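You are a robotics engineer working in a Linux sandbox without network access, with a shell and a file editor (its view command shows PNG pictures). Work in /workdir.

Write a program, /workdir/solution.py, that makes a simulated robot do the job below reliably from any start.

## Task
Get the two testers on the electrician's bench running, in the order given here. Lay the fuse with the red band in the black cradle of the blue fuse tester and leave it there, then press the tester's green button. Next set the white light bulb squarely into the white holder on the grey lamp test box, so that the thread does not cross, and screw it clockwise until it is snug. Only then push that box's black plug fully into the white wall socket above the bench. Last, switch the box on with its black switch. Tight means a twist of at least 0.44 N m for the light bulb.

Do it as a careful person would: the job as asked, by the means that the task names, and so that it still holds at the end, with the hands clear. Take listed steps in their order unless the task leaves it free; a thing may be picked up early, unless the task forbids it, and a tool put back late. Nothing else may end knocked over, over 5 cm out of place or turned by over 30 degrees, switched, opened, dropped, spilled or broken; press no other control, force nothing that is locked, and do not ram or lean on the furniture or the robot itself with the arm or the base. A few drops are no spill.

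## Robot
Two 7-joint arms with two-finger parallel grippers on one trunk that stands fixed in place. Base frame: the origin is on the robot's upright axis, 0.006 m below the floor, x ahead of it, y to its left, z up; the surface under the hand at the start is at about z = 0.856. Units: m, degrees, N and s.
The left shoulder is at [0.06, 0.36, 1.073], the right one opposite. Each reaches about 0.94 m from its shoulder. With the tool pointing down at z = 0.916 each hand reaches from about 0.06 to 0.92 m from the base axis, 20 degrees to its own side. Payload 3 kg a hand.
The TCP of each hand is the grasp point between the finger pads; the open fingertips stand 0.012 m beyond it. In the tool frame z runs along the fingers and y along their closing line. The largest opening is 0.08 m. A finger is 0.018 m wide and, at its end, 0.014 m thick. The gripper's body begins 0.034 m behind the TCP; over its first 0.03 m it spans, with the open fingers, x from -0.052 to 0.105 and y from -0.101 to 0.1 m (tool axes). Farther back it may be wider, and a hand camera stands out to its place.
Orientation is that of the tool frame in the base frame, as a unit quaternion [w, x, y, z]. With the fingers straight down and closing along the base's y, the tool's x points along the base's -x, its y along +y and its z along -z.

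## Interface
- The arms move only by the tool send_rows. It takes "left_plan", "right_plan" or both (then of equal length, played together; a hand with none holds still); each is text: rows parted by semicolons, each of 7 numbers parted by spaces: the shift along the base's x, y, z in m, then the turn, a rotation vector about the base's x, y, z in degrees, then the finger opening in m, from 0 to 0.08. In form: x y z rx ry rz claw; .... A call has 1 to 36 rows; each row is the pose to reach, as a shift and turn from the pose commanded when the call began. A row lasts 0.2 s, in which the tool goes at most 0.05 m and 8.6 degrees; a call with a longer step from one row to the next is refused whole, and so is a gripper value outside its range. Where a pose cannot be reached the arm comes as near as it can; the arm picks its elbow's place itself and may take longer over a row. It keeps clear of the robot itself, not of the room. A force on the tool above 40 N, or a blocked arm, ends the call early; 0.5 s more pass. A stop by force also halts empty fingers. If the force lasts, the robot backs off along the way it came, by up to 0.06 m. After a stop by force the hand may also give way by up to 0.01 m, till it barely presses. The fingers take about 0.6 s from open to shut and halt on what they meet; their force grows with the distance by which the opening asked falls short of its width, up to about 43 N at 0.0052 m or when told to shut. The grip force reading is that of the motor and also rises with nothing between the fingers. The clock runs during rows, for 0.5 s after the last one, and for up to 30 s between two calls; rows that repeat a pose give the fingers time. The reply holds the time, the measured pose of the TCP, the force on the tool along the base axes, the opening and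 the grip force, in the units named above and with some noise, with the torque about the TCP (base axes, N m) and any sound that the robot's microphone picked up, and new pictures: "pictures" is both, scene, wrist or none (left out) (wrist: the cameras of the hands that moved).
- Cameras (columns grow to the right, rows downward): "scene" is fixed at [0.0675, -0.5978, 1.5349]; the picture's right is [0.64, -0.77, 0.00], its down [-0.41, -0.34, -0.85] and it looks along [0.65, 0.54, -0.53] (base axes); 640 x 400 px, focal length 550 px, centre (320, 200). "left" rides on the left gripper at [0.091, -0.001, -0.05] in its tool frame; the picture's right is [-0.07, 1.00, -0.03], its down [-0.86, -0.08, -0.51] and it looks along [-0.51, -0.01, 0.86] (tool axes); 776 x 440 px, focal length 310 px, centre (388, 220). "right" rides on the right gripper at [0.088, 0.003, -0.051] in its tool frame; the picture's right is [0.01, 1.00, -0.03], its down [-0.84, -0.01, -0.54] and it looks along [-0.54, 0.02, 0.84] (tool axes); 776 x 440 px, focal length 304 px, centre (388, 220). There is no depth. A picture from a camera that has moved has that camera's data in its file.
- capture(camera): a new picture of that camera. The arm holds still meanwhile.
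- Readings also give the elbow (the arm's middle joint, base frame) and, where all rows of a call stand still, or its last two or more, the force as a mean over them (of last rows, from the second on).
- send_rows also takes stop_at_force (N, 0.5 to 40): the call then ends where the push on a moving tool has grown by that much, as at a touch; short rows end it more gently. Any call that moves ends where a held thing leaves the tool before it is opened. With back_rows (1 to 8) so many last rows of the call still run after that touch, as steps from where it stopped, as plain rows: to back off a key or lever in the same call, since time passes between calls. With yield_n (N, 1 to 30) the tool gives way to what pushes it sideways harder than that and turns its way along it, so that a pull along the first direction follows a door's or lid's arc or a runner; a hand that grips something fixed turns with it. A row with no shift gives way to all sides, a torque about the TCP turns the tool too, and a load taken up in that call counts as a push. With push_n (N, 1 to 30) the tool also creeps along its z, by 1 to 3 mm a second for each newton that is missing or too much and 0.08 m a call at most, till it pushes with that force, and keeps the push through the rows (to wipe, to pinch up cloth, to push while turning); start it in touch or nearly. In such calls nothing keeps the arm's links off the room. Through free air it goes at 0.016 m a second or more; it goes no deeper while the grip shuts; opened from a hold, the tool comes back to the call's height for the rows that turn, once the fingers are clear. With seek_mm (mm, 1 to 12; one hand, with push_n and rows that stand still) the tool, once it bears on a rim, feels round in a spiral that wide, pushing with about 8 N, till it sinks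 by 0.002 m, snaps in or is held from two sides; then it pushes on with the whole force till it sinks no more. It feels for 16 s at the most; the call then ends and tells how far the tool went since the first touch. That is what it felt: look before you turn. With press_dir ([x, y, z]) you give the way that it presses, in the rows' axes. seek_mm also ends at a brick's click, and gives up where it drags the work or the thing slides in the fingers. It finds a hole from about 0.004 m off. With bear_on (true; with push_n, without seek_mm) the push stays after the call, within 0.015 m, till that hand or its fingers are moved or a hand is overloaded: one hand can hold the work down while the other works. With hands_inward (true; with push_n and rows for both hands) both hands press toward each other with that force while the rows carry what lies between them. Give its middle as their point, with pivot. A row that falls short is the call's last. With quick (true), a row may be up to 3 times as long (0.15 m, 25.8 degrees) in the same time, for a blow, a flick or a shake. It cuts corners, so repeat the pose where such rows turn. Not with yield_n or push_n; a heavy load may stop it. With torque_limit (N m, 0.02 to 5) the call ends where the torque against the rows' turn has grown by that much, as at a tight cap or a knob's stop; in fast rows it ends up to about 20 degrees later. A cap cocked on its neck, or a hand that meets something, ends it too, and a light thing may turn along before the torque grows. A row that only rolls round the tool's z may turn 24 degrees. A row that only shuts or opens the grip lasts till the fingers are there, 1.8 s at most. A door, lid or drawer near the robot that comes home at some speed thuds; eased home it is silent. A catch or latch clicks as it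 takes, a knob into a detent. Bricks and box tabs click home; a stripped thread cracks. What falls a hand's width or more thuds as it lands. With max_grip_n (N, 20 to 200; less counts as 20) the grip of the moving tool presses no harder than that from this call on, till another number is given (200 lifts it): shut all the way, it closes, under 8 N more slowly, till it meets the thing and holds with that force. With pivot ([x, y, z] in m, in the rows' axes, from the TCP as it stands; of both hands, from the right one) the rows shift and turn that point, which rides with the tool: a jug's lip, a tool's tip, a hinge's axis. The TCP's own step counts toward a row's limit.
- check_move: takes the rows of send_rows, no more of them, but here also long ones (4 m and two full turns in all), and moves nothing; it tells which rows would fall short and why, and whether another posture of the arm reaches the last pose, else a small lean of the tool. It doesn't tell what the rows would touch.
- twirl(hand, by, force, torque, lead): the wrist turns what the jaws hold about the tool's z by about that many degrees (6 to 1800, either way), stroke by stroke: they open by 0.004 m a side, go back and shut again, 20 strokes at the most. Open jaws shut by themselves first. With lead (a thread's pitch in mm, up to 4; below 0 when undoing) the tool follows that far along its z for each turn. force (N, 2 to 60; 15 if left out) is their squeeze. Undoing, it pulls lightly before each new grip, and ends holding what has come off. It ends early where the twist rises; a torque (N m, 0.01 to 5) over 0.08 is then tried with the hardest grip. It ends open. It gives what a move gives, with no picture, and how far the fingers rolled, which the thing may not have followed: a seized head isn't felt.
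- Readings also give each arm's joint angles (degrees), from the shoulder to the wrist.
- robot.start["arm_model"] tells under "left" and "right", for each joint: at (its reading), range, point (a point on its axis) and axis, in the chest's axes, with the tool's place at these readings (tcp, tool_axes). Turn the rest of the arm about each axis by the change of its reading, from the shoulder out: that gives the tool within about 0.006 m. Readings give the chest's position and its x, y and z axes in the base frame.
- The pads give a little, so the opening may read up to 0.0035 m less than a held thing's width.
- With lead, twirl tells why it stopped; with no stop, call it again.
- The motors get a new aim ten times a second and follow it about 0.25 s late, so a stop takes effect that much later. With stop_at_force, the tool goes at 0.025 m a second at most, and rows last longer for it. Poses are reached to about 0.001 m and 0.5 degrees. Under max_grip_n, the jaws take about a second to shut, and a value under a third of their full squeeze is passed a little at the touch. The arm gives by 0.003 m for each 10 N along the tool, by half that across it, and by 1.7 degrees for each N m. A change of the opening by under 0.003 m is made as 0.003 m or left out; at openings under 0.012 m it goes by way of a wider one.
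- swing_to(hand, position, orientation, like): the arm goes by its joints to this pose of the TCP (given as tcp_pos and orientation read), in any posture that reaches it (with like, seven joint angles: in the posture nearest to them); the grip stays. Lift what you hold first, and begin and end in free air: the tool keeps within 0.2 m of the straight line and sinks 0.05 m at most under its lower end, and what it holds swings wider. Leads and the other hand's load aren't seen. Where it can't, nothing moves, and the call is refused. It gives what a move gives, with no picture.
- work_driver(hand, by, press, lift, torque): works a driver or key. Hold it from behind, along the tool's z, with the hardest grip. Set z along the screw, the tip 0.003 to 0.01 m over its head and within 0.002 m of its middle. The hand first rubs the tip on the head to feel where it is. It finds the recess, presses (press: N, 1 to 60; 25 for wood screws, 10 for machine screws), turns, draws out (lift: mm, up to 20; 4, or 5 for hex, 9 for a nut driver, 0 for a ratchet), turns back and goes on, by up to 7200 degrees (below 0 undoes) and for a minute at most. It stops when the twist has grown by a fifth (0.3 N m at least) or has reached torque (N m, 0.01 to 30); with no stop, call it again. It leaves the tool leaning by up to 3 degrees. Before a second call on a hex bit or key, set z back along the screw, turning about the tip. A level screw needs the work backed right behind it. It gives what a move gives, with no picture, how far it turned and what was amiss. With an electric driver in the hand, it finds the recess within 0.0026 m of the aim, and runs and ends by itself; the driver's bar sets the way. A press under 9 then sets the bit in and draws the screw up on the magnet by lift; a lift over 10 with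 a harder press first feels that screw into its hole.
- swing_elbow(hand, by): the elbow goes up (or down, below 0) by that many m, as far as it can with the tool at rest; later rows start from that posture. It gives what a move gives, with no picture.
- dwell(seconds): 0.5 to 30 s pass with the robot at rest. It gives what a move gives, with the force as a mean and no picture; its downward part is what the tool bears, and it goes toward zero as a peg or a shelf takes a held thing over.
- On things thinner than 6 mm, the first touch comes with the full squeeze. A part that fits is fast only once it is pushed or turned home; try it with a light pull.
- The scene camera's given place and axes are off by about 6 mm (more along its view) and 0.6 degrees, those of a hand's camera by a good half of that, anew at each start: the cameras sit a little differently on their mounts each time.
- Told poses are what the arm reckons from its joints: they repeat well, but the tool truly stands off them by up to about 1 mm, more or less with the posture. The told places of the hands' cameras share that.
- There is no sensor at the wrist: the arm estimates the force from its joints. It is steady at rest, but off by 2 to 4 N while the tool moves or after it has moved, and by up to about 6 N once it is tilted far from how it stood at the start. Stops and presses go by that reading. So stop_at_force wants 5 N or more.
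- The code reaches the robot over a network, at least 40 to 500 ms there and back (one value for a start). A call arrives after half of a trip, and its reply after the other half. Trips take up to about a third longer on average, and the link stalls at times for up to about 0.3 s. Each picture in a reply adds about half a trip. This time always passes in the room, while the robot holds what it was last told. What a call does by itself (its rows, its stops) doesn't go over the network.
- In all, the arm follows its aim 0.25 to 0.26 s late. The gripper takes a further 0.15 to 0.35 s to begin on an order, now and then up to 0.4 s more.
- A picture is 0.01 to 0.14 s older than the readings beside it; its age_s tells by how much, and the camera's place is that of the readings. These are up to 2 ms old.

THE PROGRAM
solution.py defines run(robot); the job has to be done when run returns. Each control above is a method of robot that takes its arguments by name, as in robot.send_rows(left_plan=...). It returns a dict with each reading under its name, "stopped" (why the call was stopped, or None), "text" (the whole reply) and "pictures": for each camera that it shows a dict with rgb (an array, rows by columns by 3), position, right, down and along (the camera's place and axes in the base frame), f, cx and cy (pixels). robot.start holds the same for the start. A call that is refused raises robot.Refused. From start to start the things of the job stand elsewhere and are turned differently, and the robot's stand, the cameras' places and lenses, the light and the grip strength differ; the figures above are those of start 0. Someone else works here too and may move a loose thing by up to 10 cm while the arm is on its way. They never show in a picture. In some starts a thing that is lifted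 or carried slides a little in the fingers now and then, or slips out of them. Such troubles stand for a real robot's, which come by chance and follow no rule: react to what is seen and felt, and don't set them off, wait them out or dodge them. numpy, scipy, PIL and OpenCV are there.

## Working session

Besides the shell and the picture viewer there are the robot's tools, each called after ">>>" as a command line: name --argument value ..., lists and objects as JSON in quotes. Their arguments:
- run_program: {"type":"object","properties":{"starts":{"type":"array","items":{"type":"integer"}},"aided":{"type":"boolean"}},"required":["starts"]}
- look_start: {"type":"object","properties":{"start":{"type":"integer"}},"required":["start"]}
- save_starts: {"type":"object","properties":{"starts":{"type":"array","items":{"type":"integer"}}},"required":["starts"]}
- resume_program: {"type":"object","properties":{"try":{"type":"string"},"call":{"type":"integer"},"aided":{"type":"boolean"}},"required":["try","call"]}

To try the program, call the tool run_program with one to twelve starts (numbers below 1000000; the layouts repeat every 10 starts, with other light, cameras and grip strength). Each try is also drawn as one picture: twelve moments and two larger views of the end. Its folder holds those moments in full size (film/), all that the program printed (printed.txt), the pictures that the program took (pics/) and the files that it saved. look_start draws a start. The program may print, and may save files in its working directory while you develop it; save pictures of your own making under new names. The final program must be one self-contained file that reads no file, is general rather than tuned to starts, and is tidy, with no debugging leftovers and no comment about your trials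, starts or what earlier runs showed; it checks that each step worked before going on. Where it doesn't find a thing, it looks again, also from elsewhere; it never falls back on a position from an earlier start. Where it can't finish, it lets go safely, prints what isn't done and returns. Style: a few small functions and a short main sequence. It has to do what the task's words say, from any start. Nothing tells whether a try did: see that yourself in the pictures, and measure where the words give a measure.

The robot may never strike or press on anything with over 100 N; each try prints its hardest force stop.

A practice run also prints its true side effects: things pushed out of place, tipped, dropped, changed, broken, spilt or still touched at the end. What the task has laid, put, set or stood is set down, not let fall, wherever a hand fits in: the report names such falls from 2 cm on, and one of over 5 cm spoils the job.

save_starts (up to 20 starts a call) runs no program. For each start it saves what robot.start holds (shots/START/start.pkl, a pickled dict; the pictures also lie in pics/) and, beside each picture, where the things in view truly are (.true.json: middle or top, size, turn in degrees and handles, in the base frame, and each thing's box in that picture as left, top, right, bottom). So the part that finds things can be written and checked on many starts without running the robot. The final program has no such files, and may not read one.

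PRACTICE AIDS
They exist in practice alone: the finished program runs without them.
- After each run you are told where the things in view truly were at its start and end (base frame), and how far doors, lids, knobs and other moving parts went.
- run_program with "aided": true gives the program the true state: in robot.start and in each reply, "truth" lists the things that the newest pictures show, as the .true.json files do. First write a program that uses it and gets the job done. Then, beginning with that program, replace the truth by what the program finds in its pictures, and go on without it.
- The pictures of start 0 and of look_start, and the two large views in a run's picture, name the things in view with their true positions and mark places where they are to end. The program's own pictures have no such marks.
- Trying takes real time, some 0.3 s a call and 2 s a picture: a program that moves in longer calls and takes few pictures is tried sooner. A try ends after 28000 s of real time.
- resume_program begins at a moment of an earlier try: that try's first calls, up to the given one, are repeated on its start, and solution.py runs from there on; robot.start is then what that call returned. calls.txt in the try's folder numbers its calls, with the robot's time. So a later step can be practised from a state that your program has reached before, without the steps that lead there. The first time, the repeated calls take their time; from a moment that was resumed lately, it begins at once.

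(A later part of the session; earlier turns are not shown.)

```bash
cd /workdir && wc -l dev/src/*.py && cat dev/src/a_head.py dev/src/c_arm.py
```

```text
  111 dev/src/a_head.py
  184 dev/src/b_vision.py
   90 dev/src/bb_things.py
  258 dev/src/c_arm.py
  339 dev/src/d_bench.py
  216 dev/src/e_steps.py
 1198 total
"""Test a fuse, then fit a bulb into the lamp test box, plug the box in and switch it on.

Poses are 4 x 4 matrices in the base frame. Things are found by fitting their outlines
to the hand cameras' pictures; moves are chosen against a simple model of the room.
"""
from collections import namedtuple
from collections.abc import Callable
from contextlib import suppress
from copy import copy
from dataclasses import dataclass
from functools import cache, partial
from itertools import cycle, islice, product

import cv2
import numpy as np
from scipy import ndimage
from scipy.spatial import ConvexHull
from scipy.spatial.transform import Rotation


class Failed(Exception):
    """An attempt at a step did not work."""


class Blocked(Failed):
    """No clear way was found for a move."""


# ---------------------------------------------------------------- geometry

def pose(place=(0, 0, 0), axes=np.eye(3)):
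    matrix = np.eye(4)
    matrix[:3, :3], matrix[:3, 3] = axes, place
    return matrix


def shift(x=0.0, y=0.0, z=0.0):
    return pose((x, y, z))


def turn(x=0.0, y=0.0, z=0.0):
    """A turn by a rotation vector in degrees."""
    return pose(axes=cv2.Rodrigues(np.radians([x, y, z]))[0])


def lean(heading, pitch=0.0, roll=0.0):
    """The tool pointing down, its fingers raised by pitch toward the heading."""
    return turn(z=heading) @ turn(y=180 - pitch) @ turn(z=roll)


def place(frame):
    return frame[..., :3, 3]


def heading(vector):
    return np.degrees(np.arctan2(vector[1], vector[0]))


def apply(frame, points):
    return np.asarray(points) @ frame[:3, :3].T + frame[:3, 3]


def inverse(frame):
    return pose(-frame[:3, :3].T @ frame[:3, 3], frame[:3, :3].T)


def length(vectors):
    return np.linalg.norm(vectors, axis=-1)


def angle(one, other):
    return np.degrees(np.arctan2(length(np.cross(one, other)), np.dot(one, other)))


def difference(start, end):
    """The shift and the rotation vector (degrees) that lead from start to end."""
    spin = Rotation.from_matrix(end[:3, :3] @ start[:3, :3].T).as_rotvec(degrees=True)
    return place(end) - place(start), spin


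def line(poses, step=0.03, degrees=8.0):
    """Closely spaced poses along straight lines through the given ones, the first left out."""
    path = []
    for start, end in zip(poses, poses[1:]):
        move, spin = difference(start, end)
        count = int(max(length(move) / step, length(spin) / degrees)) + 1
        path += [pose(place(start) + part * move, (turn(*part * spin) @ start)[:3, :3])
                 for part in np.arange(1, count + 1) / count]
    return path


def lattice(low, high, spacing=1.0):
    """Points that fill a block, its corners among them."""
    axes = [np.linspace(a, b, int(np.ceil((b - a) / spacing)) + 1) for a, b in zip(low, high)]
    return np.stack(np.meshgrid(*axes), -1).reshape(-1, 3)


def lathe(profile, sides=24):
    """Points on a body of revolution about z, from (radius, height) pairs."""
    angles = (np.arange(sides) + 0.5) * 2 * np.pi / sides
    return np.array([(r * np.cos(a), r * np.sin(a), z) for r, z in profile for a in angles])


def rounded(low, high, radius):
    """Points on the corners of a block with rounded edges."""
    middle, half = np.add(low, high) / 2, np.subtract(high, low) / 2
    octant = lattice((0, 0, 0), (1, 1, 1), 2)[1:]
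    corner = half - radius + radius * octant / length(octant)[:, None]
    return np.vstack([middle + signs * corner for signs in product((-1, 1), repeat=3)])


# ---------------------------------------------------------------- clearance

def balls(points, radius=0.0):
    return np.c_[points, np.full(len(points), radius)]


CAMERA = np.array([0.09, 0, -0.05])
HAND = np.vstack([
    balls(lattice((-0.01, -0.092, -0.1), (0.01, 0.092, -0.044), 0.024), 0.009),
    balls(lattice((-0.052, -0.016, -0.085), (-0.032, 0.016, -0.044))),
    balls([(0.093, 0, -0.068), (0.06, 0, -0.085)], 0.021),
    balls([(-0.04, -0.04, -0.127), (-0.055, -0.055, -0.127)], 0.028),
    balls([(0, 0, z) for z in np.linspace(-0.265, -0.125, 6)], 0.048)])


def swept(spheres, path):
    """The places that spheres on the tool take along a path."""
    path = np.asarray(path)
    places = spheres[:, :3] @ path[:, :3, :3].swapaxes(1, 2) + place(path)[:, None]
    return np.c_[places.reshape(-1, 3), np.tile(spheres[:, 3], len(path))]


def hand(opening):
    return np.vstack([HAND, *map(balls, fingers(opening, FINGER_ROOT))])


def clearance(spheres, blocks):
    """The smallest gap between spheres (x, y, z, radius) and blocks (frame, low, high)."""
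    frames, low, high = map(np.array, zip(*blocks))
    local = frames[:, :3, :3].swapaxes(1, 2) @ (spheres.T[:3] - frames[:, :3, 3:])
    out = np.maximum(low[..., None] - local, local - high[..., None])
    return np.min(np.linalg.norm(np.maximum(out, 0), axis=1) + np.minimum(out.max(1), 0) - spheres[:, 3])


def hand_clearance(path, opening, blocks):
    """The gap that the hand keeps along a path; the fingertips may come closer."""
    tips = balls(np.vstack(fingers(opening, FINGER_TIP)))
    return min(clearance(swept(hand(opening), path), blocks), 4 * clearance(swept(tips, path), blocks))


# ---------------------------------------------------------------- arms

Option = namedtuple("Option", "cost poses opening", defaults=[0.08])
EASY_POSTURE = np.radians([0, 20, 0, 100, 0, 55, 0])
SEED_POSTURES = EASY_POSTURE + np.radians([50, 20, 80, 20, 160, 40, 170]) * np.random.default_rng(0).uniform(-1, 1, (60, 7))


class Chain:
    """An arm's kinematics, for many postures at once: each is a row of joint angles in radians."""

    def __init__(self, model, chest):
        self.zero = np.radians(model["at"])
        self.low, self.high = np.radians(model["range"]).T
        self.tool = chest @ pose(model["tcp"], np.transpose(model["tool_axes"]))
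        self.hinges = [chest @ pose(point, Rotation.align_vectors(axis, (0, 0, 1))[0].as_matrix())
                       for point, axis in zip(model["point"], model["axis"])]
        self.links = [inverse(one) @ other for one, other in zip(self.hinges, self.hinges[1:] + [self.tool])]

    def forward(self, postures):
        """The frames of the seven joints, each with its axis along z, and of the tool."""
        frames = [np.tile(self.hinges[0], (len(postures), 1, 1))]
        for link, change in zip(self.links, np.transpose(postures - self.zero)):
            spin = np.tile(np.eye(4), (len(postures), 1, 1))
            spin[:, :2, :2] = np.transpose([[np.cos(change), np.sin(change)], [-np.sin(change), np.cos(change)]])
            frames.append(frames[-1] @ spin @ link)
        return np.array(frames)

    def solve(self, goal, postures, rounds=30):
        """Postures near the given ones that reach the goal, and which of them do."""
        for _ in range(rounds):
            frames = self.forward(postures)
            axes, tools = frames[:7, :, :3, 2], frames[7]
            reached = np.abs(goal - tools).max((1, 2)) < 5e-4
            if reached.all():
                break
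            error = np.c_[place(goal - tools), np.cross(tools[:, :3, :3], goal[:3, :3], axis=-2).sum(2) / 2]
            motions = np.dstack([np.cross(axes, place(tools - frames[:7])), axes]).swapaxes(0, 1)
            change = (motions @ np.linalg.solve(motions.swapaxes(1, 2) @ motions + 1e-4 * np.eye(6), error[..., None]))
            postures = postures + change[..., 0] / np.maximum(1, np.abs(change).max(1) / 0.4)
            postures = np.clip(postures, self.low + 0.06, self.high - 0.06)
        return postures, reached

    def eased(self, postures):
        """Postures drawn a little way back from the joints' limits."""
        return 0.7 * postures + 0.3 * np.clip(postures, self.low + 0.45, self.high - 0.45)

    def follow(self, path, firsts):
        """The series of postures that follow a path on from each of the first ones, as far as they can."""
        series = np.array(firsts)[:, None]
        for goal in path:
            if len(series):
                postures, reached = self.solve(goal, self.eased(series[:, -1]), 8)
                smooth = np.abs(postures - series[:, -1]).max(1) < 0.5
                series = np.hstack([series, postures[:, None]])[reached & smooth]
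        return series

    def limbs(self, postures):
        """Spheres round the elbow, the forearm and the wrist."""
        elbow, wrist = self.forward(postures)[[3, 5]]
        return np.vstack([balls(np.vstack(np.linspace(place(elbow), place(wrist), 6)), 0.075),
                          swept(balls([(0, 0, -0.07), (0, 0, 0.07)], 0.055), wrist)])

    def strain(self, postures):
        """A cost that grows near joint limits, near full stretch and with joint travel."""
        slack = np.minimum(postures - self.low, self.high - postures).min(0)
        slack[3] = min(slack[3], postures[:, 3].min() - 0.6)
        awkward = np.abs(postures - EASY_POSTURE)[:, [0, 2, 4]].mean()
        travel = np.abs(np.diff(postures, axis=0)).sum()
        return 3 * np.maximum(0.3 - slack, 0).sum() + 0.5 * awkward + 0.03 * travel


class Arm:
    """One arm with its gripper and its camera."""

    def __init__(self, robot, side):
        self.robot, self.side = robot, side
        chest = pose(robot.start["chest position"], np.transpose(robot.start["chest axes"]))
        self.chain = Chain(robot.start["arm_model"][side], chest)
        self.random = np.random.default_rng(0)
        self.mount_error = np.eye(4)
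        self.opening = 0.08
        self.sounds = ""
        self.load, self.way_back = None, []
        self.read(robot.start, UPRIGHT)

    def read(self, reply, aim):
        """Take over the readings after a move to an aim; tell whether it ran to its end."""
        w, x, y, z = reply[self.side + "_orientation"]
        self.tool = pose(reply[self.side + "_tcp_pos"], Rotation.from_quat([x, y, z, w]).as_matrix())
        self.joints = np.radians(reply[self.side + "_joint angles"])
        self.width = reply[self.side + "_gripper_width"]
        move, spin = difference(self.tool, aim)
        self.aim = self.tool if reply["stopped"] or length(move) > 0.01 or length(spin) > 4 else aim
        self.sounds += str(reply.get("heard", ""))
        return not reply["stopped"]

    def play(self, path, **limits):
        for first in range(0, len(path), 36):
            goals = path[first:first + 36]
            rows = [np.r_[(*difference(self.aim, goal), self.opening)] for goal in goals]
            plan = "; ".join(" ".join(f"{value:.5f}" for value in row) for row in rows)
            if not self.read(self.robot.send_rows(**{self.side + "_plan": plan}, **limits), goals[-1]):
                return False
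        return True

    def move(self, *poses, step=0.03, degrees=7.0):
        """Go through the poses in straight lines."""
        if not self.play(line([self.aim, *poses], step, degrees)):
            raise Failed(f"the {self.side} hand was stopped on its way")

    def feel(self, goal, force, step=0.002):
        """Go slowly toward the goal; tell whether a touch ended the move."""
        return not self.play(line([self.aim, goal], step), stop_at_force=force)

    def grip(self, opening):
        self.opening = opening
        self.play([self.aim] * 4)

    def picture(self):
        picture = self.robot.capture(camera=self.side)["pictures"][self.side]
        told = pose(picture["position"], np.transpose([picture[axis] for axis in ("right", "down", "along")]))
        return View(picture, self.tool @ self.mount_error @ inverse(self.tool) @ told)

    def look(self):
        """A picture with the fingers blanked out."""
        view = self.picture()
        for finger in fingers(self.width - 0.001, 1.1 * np.vstack([FINGER_TIP, FINGER_ROOT])):
            view.hide(apply(self.tool, finger))
        return view

    def calibrate(self):
        """Correct the camera's place by where it sees the open finger pads."""
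        views = [self.picture()]
        match = best_of(PADS.fit(self.tool @ pose(offset), views, (8, 8, 8, 0.5, 0, 0.5), 20)
                        for offset in lattice((-0.004,) * 3, (0.004,) * 3))
        if not match:
            raise Failed(f"the {self.side} camera does not see the fingers")
        self.mount_error = inverse(match.frame) @ self.tool @ self.mount_error

    def body(self, postures):
        """Spheres round the hand and the arm in these postures."""
        spheres = np.vstack([hand(self.width), *map(balls, fingers(self.width, FINGER_TIP))])
        return np.vstack([swept(spheres, self.chain.forward(postures)[7]), self.chain.limbs(postures)])

    def choose(self, options, blocks, from_here=False, margin=0.003, wanted=0.02, patience=25):
        """The best option that is in reach and keeps the margin from the blocks, with the postures along it."""
        def crowding(gap):
            return 3 * max(0, 1 - gap / wanted) ** 2 if gap > margin else np.inf

        def penalty(option, path):
            return option.cost + crowding(hand_clearance(path, option.opening, blocks))

        def strain(postures):
            return self.chain.strain(postures) + 0.04 * np.abs(postures[0] - self.joints).sum()

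        @cache
        def reach(*goal):
            postures, reached = self.chain.solve(np.reshape(goal, (4, 4)), SEED_POSTURES)
            return [joints for joints in postures[reached] if clearance(self.chain.limbs([joints]), blocks) > margin]

        best, best_cost, tried = None, np.inf, 0
        for least, option in sorted(((penalty(o, o.poses), o) for o in options), key=lambda entry: entry[0]):
            if least + 0.4 >= best_cost or best and tried >= patience:
                break
            if not from_here and not all(reach(*option.poses[end].flat) for end in (0, -1)):
                continue
            start, firsts = (self.tool, [self.joints]) if from_here else (option.poses[0], reach(*option.poses[0].flat))
            path = line([start, *option.poses])
            cost = penalty(option, path)
            tried += cost < best_cost < np.inf
            for postures in sorted(self.chain.follow(path, firsts) if cost < best_cost else [], key=strain):
                if cost + strain(postures) < best_cost:
                    total = cost + strain(postures) + crowding(clearance(self.chain.limbs(postures), blocks) / 2)
                    if total < best_cost:
                        best, best_cost = (option, postures), total
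        if best is None:
            raise Blocked(f"the {self.side} hand finds no clear way")
        return best

    def route(self, goal, blocks, height):
        """Postures along which the arm swings freely to the goal posture, below the height only near the ends."""
        needed = min(0.025, clearance(self.body([self.joints, goal]), blocks) - 0.004)
        ends = place(self.chain.forward([self.joints, goal])[7])[:, None]

        def free(start, end):
            postures = joint_line([start, end], 0.06)
            tips = place(self.chain.forward(postures)[7])
            funnels = ends[..., 2] - 0.025 + 0.6 * length((tips - ends)[..., :2])
            return all(tips[:, 2] > funnels.min(0, initial=height)) and clearance(self.body(postures), blocks) >= needed

        trees = [[self.joints]], [[goal]]
        for _ in range(400):
            if free(trees[0][-1][-1], trees[1][-1][-1]):
                return joint_line(trees[0][-1] + trees[1][-1][::-1], 0.9)
            for tree in trees:
                branch = tree[self.random.integers(len(tree))]
                tool = self.chain.forward(branch[-1:])[7, 0]
                aside = self.random.uniform((0.3, -0.5, 1.0), (0.5, 0.4, 1.4)) - place(tool)
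                tool = shift(*aside * self.random.random(3) ** 2) @ tool
                (joints,), reached = self.chain.solve(tool, self.chain.eased(np.array(branch[-1:])))
                if reached.all() and free(branch[-1], joints):
                    tree.append(branch + [joints])
        raise Blocked(f"the {self.side} arm finds no clear way")

    def swing(self, postures):
        for joints, tool in zip(postures, self.chain.forward(postures)[7]):
            x, y, z, w = Rotation.from_matrix(tool[:3, :3]).as_quat().tolist()
            if not self.read(self.robot.swing_to(hand=self.side, position=place(tool).tolist(),
                                                 orientation=[w, x, y, z], like=np.degrees(joints).tolist()), tool):
                raise Failed(f"the {self.side} arm was stopped on its way")


def joint_line(stops, step):
    """Postures at most a step apart through the given ones, the first left out."""
    return [joints for start, end in zip(stops, stops[1:])
            for joints in np.linspace(start, end, int(np.abs(end - start).max() / step) + 2)[1:]]
```

```bash
cd /workdir && cat dev/src/d_bench.py dev/src/e_steps.py
```

```text
# ---------------------------------------------------------------- the bench

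# Blocks to keep clear of, from the bench top below the socket: x into the wall, y to the left.
FURNITURE = {
    "bench": ((-0.58, -0.35, -0.5), (0.05, 0.97, 0)),
    "back wall": ((0.04, -1, -1), (1, 2, 2)),
    "side wall": ((-2, -1.5, -1), (1, -0.39, 2)),
    "drawer cabinet": ((-0.185, 0.14, 0.35), (0.1, 0.76, 0.64)),
    "parts bin": ((-0.52, -0.265, 0), (-0.31, -0.1, 0.072)),
    "socket plates": ((-0.54, 0.015, 0), (-0.325, 0.185, 0.02)),
    "back boxes": ((-0.54, 0.22, 0), (-0.357, 0.406, 0.035)),
    "junction boxes": ((-0.16, 0.464, 0), (0.05, 0.74, 0.028)),
    "tape rolls": ((-0.205, 0.745, 0), (0.05, 0.97, 0.04)),
}
TRUNK = ((-0.3, -0.25, 0), (0.12, 0.25, 1.2))
LOOKOUTS = {"left": [(-0.35, 0.57), (-0.25, 0.4), (-0.45, 0.7)], "right": [(-0.2, 0.2), (-0.15, -0.05), (-0.25, 0.35)]}


class Bench:
    """What is known of the workplace. One arm works at it while the other one rests."""

    def __init__(self, robot):
        self.arm, self.idle = Arm(robot, "right"), Arm(robot, "left")
        self.mishaps = Failed, robot.Refused
        self.lookouts = {side: cycle(spots) for side, spots in LOOKOUTS.items()}
        self.ground = None
        self.frames, self.first_frames = {}, {}
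        self.margin = 0.003
        self.screwed = 0

    def use(self, side):
        if self.arm.side != side:
            self.park()
            self.arm, self.idle = self.idle, self.arm
        return self.arm

    def park(self):
        self.begin([Option(0, [rest_pose(self.arm)])])

    def toward_wall(self, frame, by):
        return pose(by * self.ground[:3, 0]) @ frame

    def blocks(self, *without):
        """All that the arm has to keep clear of, the given things left out."""
        limbs = self.idle.body([self.idle.joints])[:, :3]
        blocks = [(UPRIGHT, *TRUNK), (UPRIGHT, limbs.min(0) - 0.07, limbs.max(0) + 0.07)]
        blocks += [(self.ground, *corners) for name, corners in FURNITURE.items() if name not in without]
        return blocks + [(frame, *MM * np.array(corners)) for thing, frame in self.frames.items()
                         if thing not in without for corners in thing.bulk]

    def begin(self, options, *without, wanted=0.02):
        """Choose one of the options, in which the given things may be touched, and swing to its first pose."""
        option, postures = self.arm.choose(options, self.blocks(*without), wanted=wanted)
        self.arm.swing(self.arm.route(postures[0], self.blocks(), self.ground[2, 3] + 0.2))
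        if option.opening != self.arm.opening:
            self.arm.grip(option.opening)
        return option

    def allows(self, plan, thing, frame, margin=0.003):
        """Whether a plan could be made with this margin if the thing had this frame."""
        imagined = copy(self)
        imagined.frames, imagined.margin = {**self.frames, thing: frame}, margin
        try:
            plan(imagined)
        except Blocked:
            return False
        return True

    def look_at(self, target, distance, pitch, count, *without):
        """Pictures of a place from different sides."""
        tools = {(side, rise, far): pose(target) @ lean(side, pitch + rise) @ stand_off(distance + far)
                 for side, rise, far in product(range(-75, 91, 15), range(-15, 46, 15), (0, 0.05, 0.1))}
        eyes = {key: apply(tool, CAMERA) - target for key, tool in tools.items()}
        blocks, views = self.blocks(*without), []
        hidden = {key: clearance(balls(target + np.outer(np.linspace(0.25, 1, 16), eye)), blocks) < 0.02
                  for key, eye in eyes.items()}
        for _ in range(count):
            options = []
            for (side, rise, far), tool in tools.items():
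                apart = min([55] + [angle(eyes[side, rise, far], place(view.camera) - target) for view in views])
                cost = abs(side + 20) / 90 + abs(rise) / 40 + 12 * far - apart / 20 + 4 * hidden[side, rise, far]
                options.append(Option(cost, [tool]))
            self.begin(options, wanted=0.04)
            views.append(self.arm.look())
        return views

    def notice(self, things, views, middle, reach):
        """Note where the pictures show these things, within reach of a place."""
        middle = apply(inverse(self.ground), middle)[:2]
        low, high = np.clip([middle - reach, middle + reach], (-0.55, -0.3), (-0.02, 0.92))
        for thing in things:
            known = [self.frames.pop(thing)] if thing in self.frames else []
            match = thing.fit(views, [*known, *thing.guesses(views, self.ground, low, high)])
            if match:
                self.frames[thing] = match.frame

    def survey(self, *things):
        """Look over the arm's side of the bench till these things are found."""
        for _ in LOOKOUTS[self.arm.side]:
            missing = [thing for thing in things if thing not in self.frames]
            if missing:
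                middle = apply(self.ground, (*next(self.lookouts[self.arm.side]), 0.1))
                self.notice(missing, self.look_at(middle, 0.33, 0, 2), middle, 0.28)

    def locate(self, thing, pitch=0, count=2, beside=()):
        """Find a thing and measure from close by where it is, and which other things lie beside it."""
        for _ in range(3):
            self.survey(thing)
            if thing in self.frames:
                middle = place(self.frames[thing])
                self.notice([thing, *beside], self.look_at(middle, 0.2, pitch, count, thing), middle, 0.057)
                if thing in self.frames and length(place(self.frames[thing]) - middle) < 0.04:
                    return self.frames[thing]
        raise Failed(f"the {thing.name} is nowhere to be seen")

    def confirm(self, thing, view):
        """A thing's frame as corrected by one more picture, which has to show it still there."""
        match = thing.shape.fit(self.frames[thing], [view], np.minimum(thing.slack, (2, 2, 1, 0.5, 0.5, 1)), 14)
        if match.support < 0.25:
            raise Failed(f"the {thing.name} is no longer where it was")
        return match.frame


def rest_pose(arm):
    return shift(0.34, 0.42 if arm.side == "left" else -0.42, 1.25) @ lean(0, 15)


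def stand_off(distance):
    """The tool's shift from a place that its camera sees from this distance, clear of the fingers."""
    return shift(*distance * np.array([0.42, 0, -0.91]) - CAMERA)


# ---------------------------------------------------------------- carrying

def raised(frame, by):
    return shift(z=by) @ frame


def grips_from(frame, headings, pitches, opening, back=0.05, cost=0):
    """Ways to bring the fingers round a frame's origin."""
    return [Option(cost + abs(pitch) / 40, frame @ lean(side, pitch) @ [shift(z=-back), UPRIGHT], opening)
            for side, pitch in product(headings, pitches)]


def plug_grips(holds, rolls):
    return [grip._replace(poses=grip.poses @ turn(x=roll))
            for (cost, aside, headings, opening), height, roll in product(holds, (0.004, 0.011), rolls)
            for grip in grips_from(shift(aside, 0, height), headings, range(-50, 51, 10), opening,
                                   cost=cost + 100 * height + abs(roll) / 8)]


FUSE_GRIPS = (grips_from(shift(z=0.007), (0, 180), range(-50, 51, 10), 0.028)
              + grips_from(shift(z=0.007), (90, 270), range(-50, 51, 10), 0.06, cost=1))
BULB_GRIPS = grips_from(UPRIGHT, range(0, 360, 30), range(0, 71, 10), 0.08, 0.07)
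BOX_GRIPS = grips_from(shift(z=-0.006), range(0, 360, 30), range(-40, 41, 20), 0.06)
PLUG_HOLDS = [(0, 0, (90, 270), 0.054), (2, 0, (40, 140, 220, 320), 0.068),  # by its sides or its corners
              (3, 0.016, (0, 180), 0.058), (3, -0.016, (0, 180), 0.058)]  # by its ends, beside the cord
PLUG_GRIPS = plug_grips(PLUG_HOLDS[:2], [0])
ALL_PLUG_GRIPS = plug_grips(PLUG_HOLDS, range(-16, 17, 8))


@dataclass
class Errand:
    """A thing to be taken with one of the grips and brought along one of its ways."""
    thing: Thing
    grips: list
    ways: Callable  # gives the ways on from the bench and the thing's frame
    touching: int = 0  # in so many last poses of a way the thing touches its target
    lift: float = 0.012

    def free_ways(self, bench, frame):
        spheres, blocks = self.thing.surface(), bench.blocks(self.thing, "bench")
        needed = min(0.002, clearance(swept(spheres, [frame]), blocks) - 0.002)
        return [way for way in self.ways(bench, frame) if needed < clearance(
            swept(spheres, line([frame, frame, *way.poses[:-self.touching or None]])), blocks)]

    def options(self, bench):
        frame, blocks = bench.frames[self.thing], bench.blocks(self.thing)
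        grips = [grip for grip in self.grips if hand_clearance(frame @ grip.poses, grip.opening, blocks) > 0]
        lifted = raised(frame, self.lift)
        return [Option(grip.cost + way.cost, [*frame @ grip.poses, *[lifted, *way.poses] @ grip.poses[1]], grip.opening)
                for grip, way in product(grips, grips and self.free_ways(bench, lifted))]

    def plan(self, bench):
        bench.arm.choose(self.options(bench), bench.blocks(self.thing), margin=bench.margin, patience=0)

    def fetch(self, bench):
        """Pick the thing up and carry it."""
        arm, thing = bench.arm, self.thing
        grip = inverse(bench.frames[thing]) @ bench.begin(self.options(bench), thing).poses[1]
        goal = bench.confirm(thing, arm.look()) @ grip
        if arm.feel(goal, 9) and length(place(goal - arm.tool)) > 0.005:
            raise Failed(f"something is in the way of the {thing.name}")
        arm.grip(0)
        arm.load, arm.way_back = (thing, grip), []
        arm.move(raised(arm.aim, self.lift), step=0.005)
        return self.carry(bench)

    def carry(self, bench):
        """Bring the thing along the best way, up to the poses in which it touches; return these."""
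        arm, frame = bench.arm, check_load(bench.arm)[0].frame
        options = [Option(way.cost, way.poses @ arm.load[1], arm.width + 0.01) for way in self.free_ways(bench, frame)]
        way, postures = arm.choose(options, bench.blocks(self.thing), from_here=True, margin=0)
        first, last = np.split(way.poses, [len(way.poses) - self.touching])
        for joints in postures[len(line([arm.tool, *first])):0:-2][::-1]:
            arm.way_back.append(arm.joints)
            arm.swing([joints])
        return last @ inverse(arm.load[1])


def check_load(arm):
    """See how the load sits between the fingers; return its match and the picture with it blanked out."""
    (thing, grip), view = arm.load, arm.look()
    if arm.width < 0.012:
        raise Failed(f"the {thing.name} is not in the hand")
    match = thing.fit_in_hand(view, arm.tool, grip)
    arm.load = thing, inverse(match.frame) @ arm.tool
    view.hide(apply(match.frame, thing.shape.samples[:, :3]))
    return match, view


def insert(bench, target, seat, force, short):
    """Push the load along its axis into a seat on the target, trying round it while it stops too short."""
    arm, seat = bench.arm, inverse(bench.frames[target]) @ seat
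    for aside in [(0, 0, 0), *lathe([(0.002, 0)], 6)]:
        match, view = check_load(arm)
        if match.support < 0.22:
            raise Failed(f"the {arm.load[0].name} sits askew in the hand")
        goal, grip = bench.confirm(target, view) @ seat @ pose(aside), arm.load[1]
        arm.move(goal @ shift(z=0.026) @ grip, step=0.005, degrees=3)
        touched = arm.feel(goal @ shift(z=-0.005 - 0.0004 * force) @ grip, force)
        if touched and (inverse(goal) @ arm.tool @ inverse(grip))[2, 3] < short:
            return
        arm.move(goal @ shift(z=0.028) @ grip, step=0.005)
    raise Failed(f"the {arm.load[0].name} does not go into the {target.name}")


def let_go(bench):
    thing, grip = bench.arm.load
    bench.frames[thing], bench.arm.load = bench.arm.tool @ inverse(grip), None
    withdraw(bench, thing)


def withdraw(bench, *without):
    """Open the fingers a little and draw them back from what they were at."""
    arm = bench.arm
    arm.grip(min(0.08, arm.width + 0.016))
    options = [Option(abs(up) * 10 - back * 20, [raised(arm.aim @ shift(z=-back), up)], arm.width)
               for back, up in product((0.07, 0.05, 0.03), (0, 0.02, -0.02))]
    arm.move(*arm.choose(options, bench.blocks(*without), from_here=True, margin=-0.003, wanted=0.01)[0].poses, step=0.015)


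def press(bench, thing, spot, pitches, forces, sound):
    """Push with shut fingers on a spot of a thing, harder each time till the sound comes; tell whether it did."""
    arm, frame, spot = bench.arm, bench.frames[thing], raised(spot, 0.012)
    way = bench.begin(grips_from(frame @ spot, range(0, 360, 30), pitches, 0, 0.035), thing)
    frame, touch = bench.confirm(thing, arm.look()), inverse(frame) @ way.poses[1]
    arm.move(frame @ raised(touch, 0.012), step=0.01)
    arm.sounds = ""
    for force in forces:
        if sound not in arm.sounds:
            arm.feel(frame @ raised(touch, -0.024), force)
    arm.move(frame @ raised(touch, 0.012), way.poses[0], step=0.01)
    return sound in arm.sounds


# ---------------------------------------------------------------- making way

def stood(frame, spot, more):
    """A frame set upright on a spot and turned by some more degrees."""
    return pose(spot) @ turn(z=heading(frame[:, 0]) + more)


def cord_span(bench, plug):
    return length(apply(plug, (0, -0.05, 0)) - apply(bench.frames[BOX], CORD))


def open_places(bench, thing, frame):
    """Frames in which a thing could stand freely on the bench, the handiest first."""
    blocks, ends = bench.blocks(thing, "bench"), []
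    cord = thing is PLUG and max(0.24, cord_span(bench, frame), cord_span(bench, bench.frames[SOCKET] @ PLUGGED) + 0.04)
    for spot in apply(bench.ground, lattice((-0.27, -0.2, 0), (-0.09, 0.8, 0), 0.03)):
        gap = clearance(balls(spot + lattice((0, 0, 0.01), (0, 0, 0.3), 0.1)), blocks)
        for more in range(-90, 91, 45) if gap > 0.04 else ():
            end = raised(stood(frame, spot, more), thing.rests[0][0])
            if not cord or cord_span(bench, end) < cord:
                ends.append((3 * length(place(end - frame)) + abs(more) / 60 + 0.4 / gap, end))
    return [end for _, end in sorted(ends, key=lambda entry: entry[0])]


def ways_up(bench, frame, height):
    """Ways to a height above the bench: straight, or by way of a place farther from the wall."""
    lows = [bench.toward_wall(frame, -away) for away in (0, 0.05, 0.11)]
    return [[low, raised(low, bench.ground[2, 3] + height - low[2, 3])] for low in lows]


def ways_down(ends, bench, frame):
    return [Option(rank / 4 + 5 * lift, [*stops, raised(end, lift), raised(end, 0.01)])
            for (rank, end), lift in product(enumerate(ends), (0.015, 0.08))
            for stops in ways_up(bench, frame, end[2, 3] - bench.ground[2, 3] + lift)]


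def set_down(bench):
    bench.arm.feel(raised(bench.arm.aim, -0.016), 6)
    let_go(bench)


def make_way(bench, plan, thing, grips, places):
    """While a plan is blocked, move the thing to one of the places with which it would not be."""
    def ample(end):
        return all(bench.allows(plan, thing, bench.toward_wall(end, spare), 0.008) for spare in (0.005, 0))

    side = bench.arm.side
    for _ in range(3):
        if bench.allows(plan, thing, bench.frames[thing]):
            return
        ends = list(islice(filter(ample, places(bench, thing, bench.frames[thing])), 6))
        bench.use("right")
        Errand(thing, grips, partial(ways_down, ends)).fetch(bench)
        set_down(bench)
        bench.locate(thing, 10, 3)
        bench.use(side)


def recover(bench):
    """After a mishap, put back what the hand holds and draw it back."""
    arm = bench.arm
    if arm.load and arm.width > 0.012:
        thing = arm.load[0]
        while arm.way_back:
            arm.swing([arm.way_back.pop()])
        with suppress(Blocked):
            Errand(thing, [], partial(ways_down, [bench.frames[thing]])).carry(bench)
        set_down(bench)
    arm.load = None
    if bench.frames and clearance(balls([place(arm.tool)]), bench.blocks()) < 0.03:
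        withdraw(bench, FUSE, BULB, PLUG)


# ---------------------------------------------------------------- the steps

def find_the_bench(bench):
    """Draw both hands back, check their cameras and find the wall socket, from which the room is laid out."""
    def lookout(arm, y):
        return shift(y=y) @ rest_pose(arm) @ turn(*arm.random.uniform(-1, 1, 3) * (0, 5, 12))

    views = []
    for arm in (bench.idle, bench.arm):
        arm.move(lookout(arm, 0))
        arm.calibrate()
    for y in (0.12, -0.12):
        bench.arm.move(lookout(bench.arm, y))
        views.append(bench.arm.look())
    match = SOCKET.fit(views, SOCKET.guesses(views, shift(z=0.856), (0.6, -1), (1.2, 0.2)))
    if not match:
        raise Failed("the wall socket is nowhere to be seen")
    bench.frames[SOCKET], bench.ground = match.frame, raised(match.frame, -0.17)
    bench.survey(BOX, BULB, PLUG)
    bench.ground = raised(bench.locate(SOCKET, 35, 3), -0.17)


def ways_to_cradle(bench, fuse):
    cradle = bench.frames[TESTER] @ CRADLE
    return [Option(10 * height, [raised(fuse, cradle[2, 3] + height - fuse[2, 3]),
                                 *(raised(cradle @ turn(z=end), up) for up in (height, 0.026, 0.009))])
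            for end, height in product((0, 180), (0.03, 0.09))]


def lay_the_fuse(bench):
    def in_cradle():
        fuse = bench.locate(FUSE, beside=(BLUE_FUSE, YELLOW_FUSE))
        return np.all(np.abs(place(inverse(bench.frames[TESTER] @ CRADLE) @ fuse)) < (0.007, 0.011, 0.006))

    arm, errand = bench.use("left"), Errand(FUSE, FUSE_GRIPS, ways_to_cradle, 1)
    bench.locate(TESTER)
    if in_cradle():
        return
    make_way(bench, errand.plan, BULB, BULB_GRIPS, open_places)
    above, = errand.fetch(bench)
    insert(bench, TESTER, raised(above, -0.009), 6, 0.012)
    arm.move(raised(arm.aim, 0.001))
    let_go(bench)
    if not in_cradle():
        raise Failed("the fuse does not lie in the cradle")


def press_the_button(bench):
    if not press(bench, TESTER, UPRIGHT, [0], (10, 20, 32), "click"):
        raise Failed("the button does not click")


def nudges(bench, thing, frame):
    """Frames a little beside the one in which the box stood at first, the nearest first."""
    middle = bench.first_frames.setdefault(thing, frame) @ shift(0.04)
    moves = sorted((move for move in lattice((-1, -1, -1), (1, 1, 1), 0.34) if length(move) < 1.1), key=length)
    frames = [middle @ shift(0.036 * x, 0.036 * y) @ turn(z=21 * z) @ shift(-0.04) for x, y, z in moves]
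    blocks = bench.blocks(thing, "bench")
    return [frame for frame in frames if clearance(swept(thing.surface(), [frame]), blocks) > 0.01]


def plan_plugging(bench):
    bench.frames[BULB] = bench.frames[BOX] @ HOLDER
    Errand(PLUG, PLUG_GRIPS, ways_to_socket, 1).plan(bench)


def plan_round_the_box(bench):
    """Plan to work the switch, with some room to spare toward the wall, and to lift the plug."""
    frames = dict(bench.frames)
    for box in (frames[BOX], bench.toward_wall(frames[BOX], 0.008)):
        bench.frames.update({BOX: box, BULB: box @ HOLDER, PLUG: frames[SOCKET] @ PLUGGED})
        bench.arm.choose(ways_to_switch(box), bench.blocks(), margin=bench.margin, patience=0)
    bench.frames = frames
    Errand(PLUG, ALL_PLUG_GRIPS, lambda _, plug: [Option(0, [plug])]).plan(bench)


def free_the_plug(bench):
    bench.locate(PLUG, 10, 3)
    make_way(bench, plan_plugging, PLUG, ALL_PLUG_GRIPS, open_places)


def free_the_box(bench):
    bench.locate(BOX)
    make_way(bench, plan_round_the_box, BOX, BOX_GRIPS, nudges)


def make_room_at_the_box(bench):
    """Before the bulb stands in the way, shift the plug and the box if the hand could not work at them."""
    bench.use("right")
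    hemmed_in = persist(free_the_plug, bench, 2)
    persist(free_the_box, bench, 2)
    if hemmed_in:
        persist(free_the_plug, bench, 2)


def ways_to_turn(_, bulb):
    return [Option(60 / stroke, [bulb, bulb @ turn(z=-stroke)]) for stroke in (100, 60, 35)]


def ways_to_holder(bench, bulb):
    seats = [stood(bulb, place(bench.frames[BOX] @ HOLDER), more) for more in range(-150, 181, 30)]
    return [Option(length(difference(bulb, seat)[1]) / 90 + way.cost,
                   [raised(bulb, seat[2, 3] + 0.035 - bulb[2, 3]), raised(seat, 0.035), raised(seat, 0.028), *way.poses])
            for seat in seats for way in ways_to_turn(bench, seat)]


def screw(arm, start, end, most):
    """Turn the bulb in strokes from one pose to another till it resists; return by how many degrees."""
    turned, free = 0, True
    while free and turned < most:
        arm.move(start)
        arm.grip(0)
        free = arm.play(line([start, end], degrees=3), torque_limit=0.7)
        turned += length(difference(start, arm.tool)[1])
        arm.grip(0.074)
    return turned


def fit_the_bulb(bench):
    arm, holder, bulb = bench.arm, bench.locate(BOX) @ HOLDER, bench.locate(BULB, 15)
    if bulb[2, 2] > 0.95:
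        bulb = bench.frames[BULB] = pose(place(bulb))
    if length(place(holder - bulb)) < 0.015:
        seat, end = Errand(BULB, BULB_GRIPS, ways_to_turn, 2, lift=0).fetch(bench)
    else:
        seat, end = Errand(BULB, BULB_GRIPS, ways_to_holder, 2).fetch(bench)
        insert(bench, BOX, seat, 6, 0.006)
        bench.screwed = 0
    bench.frames[BULB], arm.load = pose(place(arm.aim @ inverse(arm.load[1]))), None
    start = arm.aim
    end = bench.frames[BULB] @ raised(inverse(seat) @ end, -0.002) @ inverse(bench.frames[BULB]) @ start
    turned = screw(arm, start, end, 720)
    bench.screwed += turned
    if bench.screwed < 120:
        screw(arm, end, start, bench.screwed + 30)
        bench.screwed = 0
        raise Failed("the bulb's thread is crossed")
    withdraw(bench, BULB)
    if turned >= 720:
        raise Failed("the bulb does not get snug")


def ways_to_socket(bench, plug):
    home = bench.frames[SOCKET] @ PLUGGED
    level, ways = home @ shift(z=0.09) @ turn(x=-35), []
    swivel = (heading(level[:, 0]) - heading(plug[:, 0])) % 360
    lifts = ways_up(bench, plug, 0.1) + ways_up(bench, plug, 0.17)
    for (low, high), by, tilt in product(lifts, (swivel, swivel - 360), (0, 30)):
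        halfway = stood(plug, place(high + level) / 2, by / 2) @ turn(x=tilt)
        ways.append(Option(abs(by) / 180 + 5 * length(place(high - plug)),
                           [low, high, halfway, level, home @ shift(z=0.035), home @ shift(z=0.005)]))
    return ways


def plug_in(bench):
    def proud():
        """By how much the plug stands out of the socket."""
        plug = inverse(bench.frames[SOCKET] @ PLUGGED) @ bench.locate(PLUG, 25, 3)
        return plug[2, 3] if length(place(plug)) < 0.02 else np.inf

    if proud() == np.inf:
        make_way(bench, plan_plugging, PLUG, ALL_PLUG_GRIPS, open_places)
        Errand(PLUG, PLUG_GRIPS, ways_to_socket, 1).fetch(bench)
        bench.arm.sounds = ""
        insert(bench, SOCKET, bench.frames[SOCKET] @ PLUGGED, 36, 0.009)
        let_go(bench)
    if "snap" not in bench.arm.sounds or proud() > 0.003:
        if proud() < np.inf:
            press(bench, PLUG, shift(z=0.012), (-20, 20), [38], "snap")
        if proud() > 0.003:
            raise Failed("the plug is not fully in")


def ways_to_switch(box):
    """Ways to pinch the lever and raise it by turning the hand about its pivot."""
    ways = []
    for pitch, roll, twist in product(range(15, 56, 5), (0, 180), (0, -15, 15)):
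        pinch = turn(x=25) @ shift(y=-0.025) @ turn(y=twist) @ turn(x=-25) @ lean(90, pitch, roll)
        poses = [pinch @ shift(z=-0.05), *(turn(x=-up) @ pinch for up in range(0, 37, 9))]
        ways.append(Option(abs(pitch - 40) / 40 + abs(twist) / 10, box @ SWITCH @ poses, 0.03))
    return ways


def switch_on(bench):
    way = bench.begin(ways_to_switch(bench.locate(BOX, 20)))
    bench.arm.feel(way.poses[1], 8)
    bench.arm.grip(0)
    bench.arm.move(*way.poses[2:], step=0.003, degrees=4)
    withdraw(bench)
    bulb = place(bench.frames[BOX] @ HOLDER)
    if not any(view.glows(bulb) for view in bench.look_at(bulb, 0.25, 20, 2, BULB)):
        raise Failed("the bulb does not light")


def persist(step, bench, attempts=5):
    """Try a step till it works; return what went wrong last if it never does."""
    for _ in range(attempts):
        try:
            recover(bench)
            return step(bench)
        except bench.mishaps as error:
            trouble = error
    return trouble


STEPS = [find_the_bench, lay_the_fuse, press_the_button, make_room_at_the_box, fit_the_bulb, plug_in, switch_on]


def run(robot):
    bench = Bench(robot)
    for number, step in enumerate(STEPS):
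        trouble = persist(step, bench)
        if trouble:
            print(f"Not done, as {trouble}:", ", ".join(left.__name__.replace("_", " ") for left in STEPS[number:]))
            break
    persist(Bench.park, bench)
```

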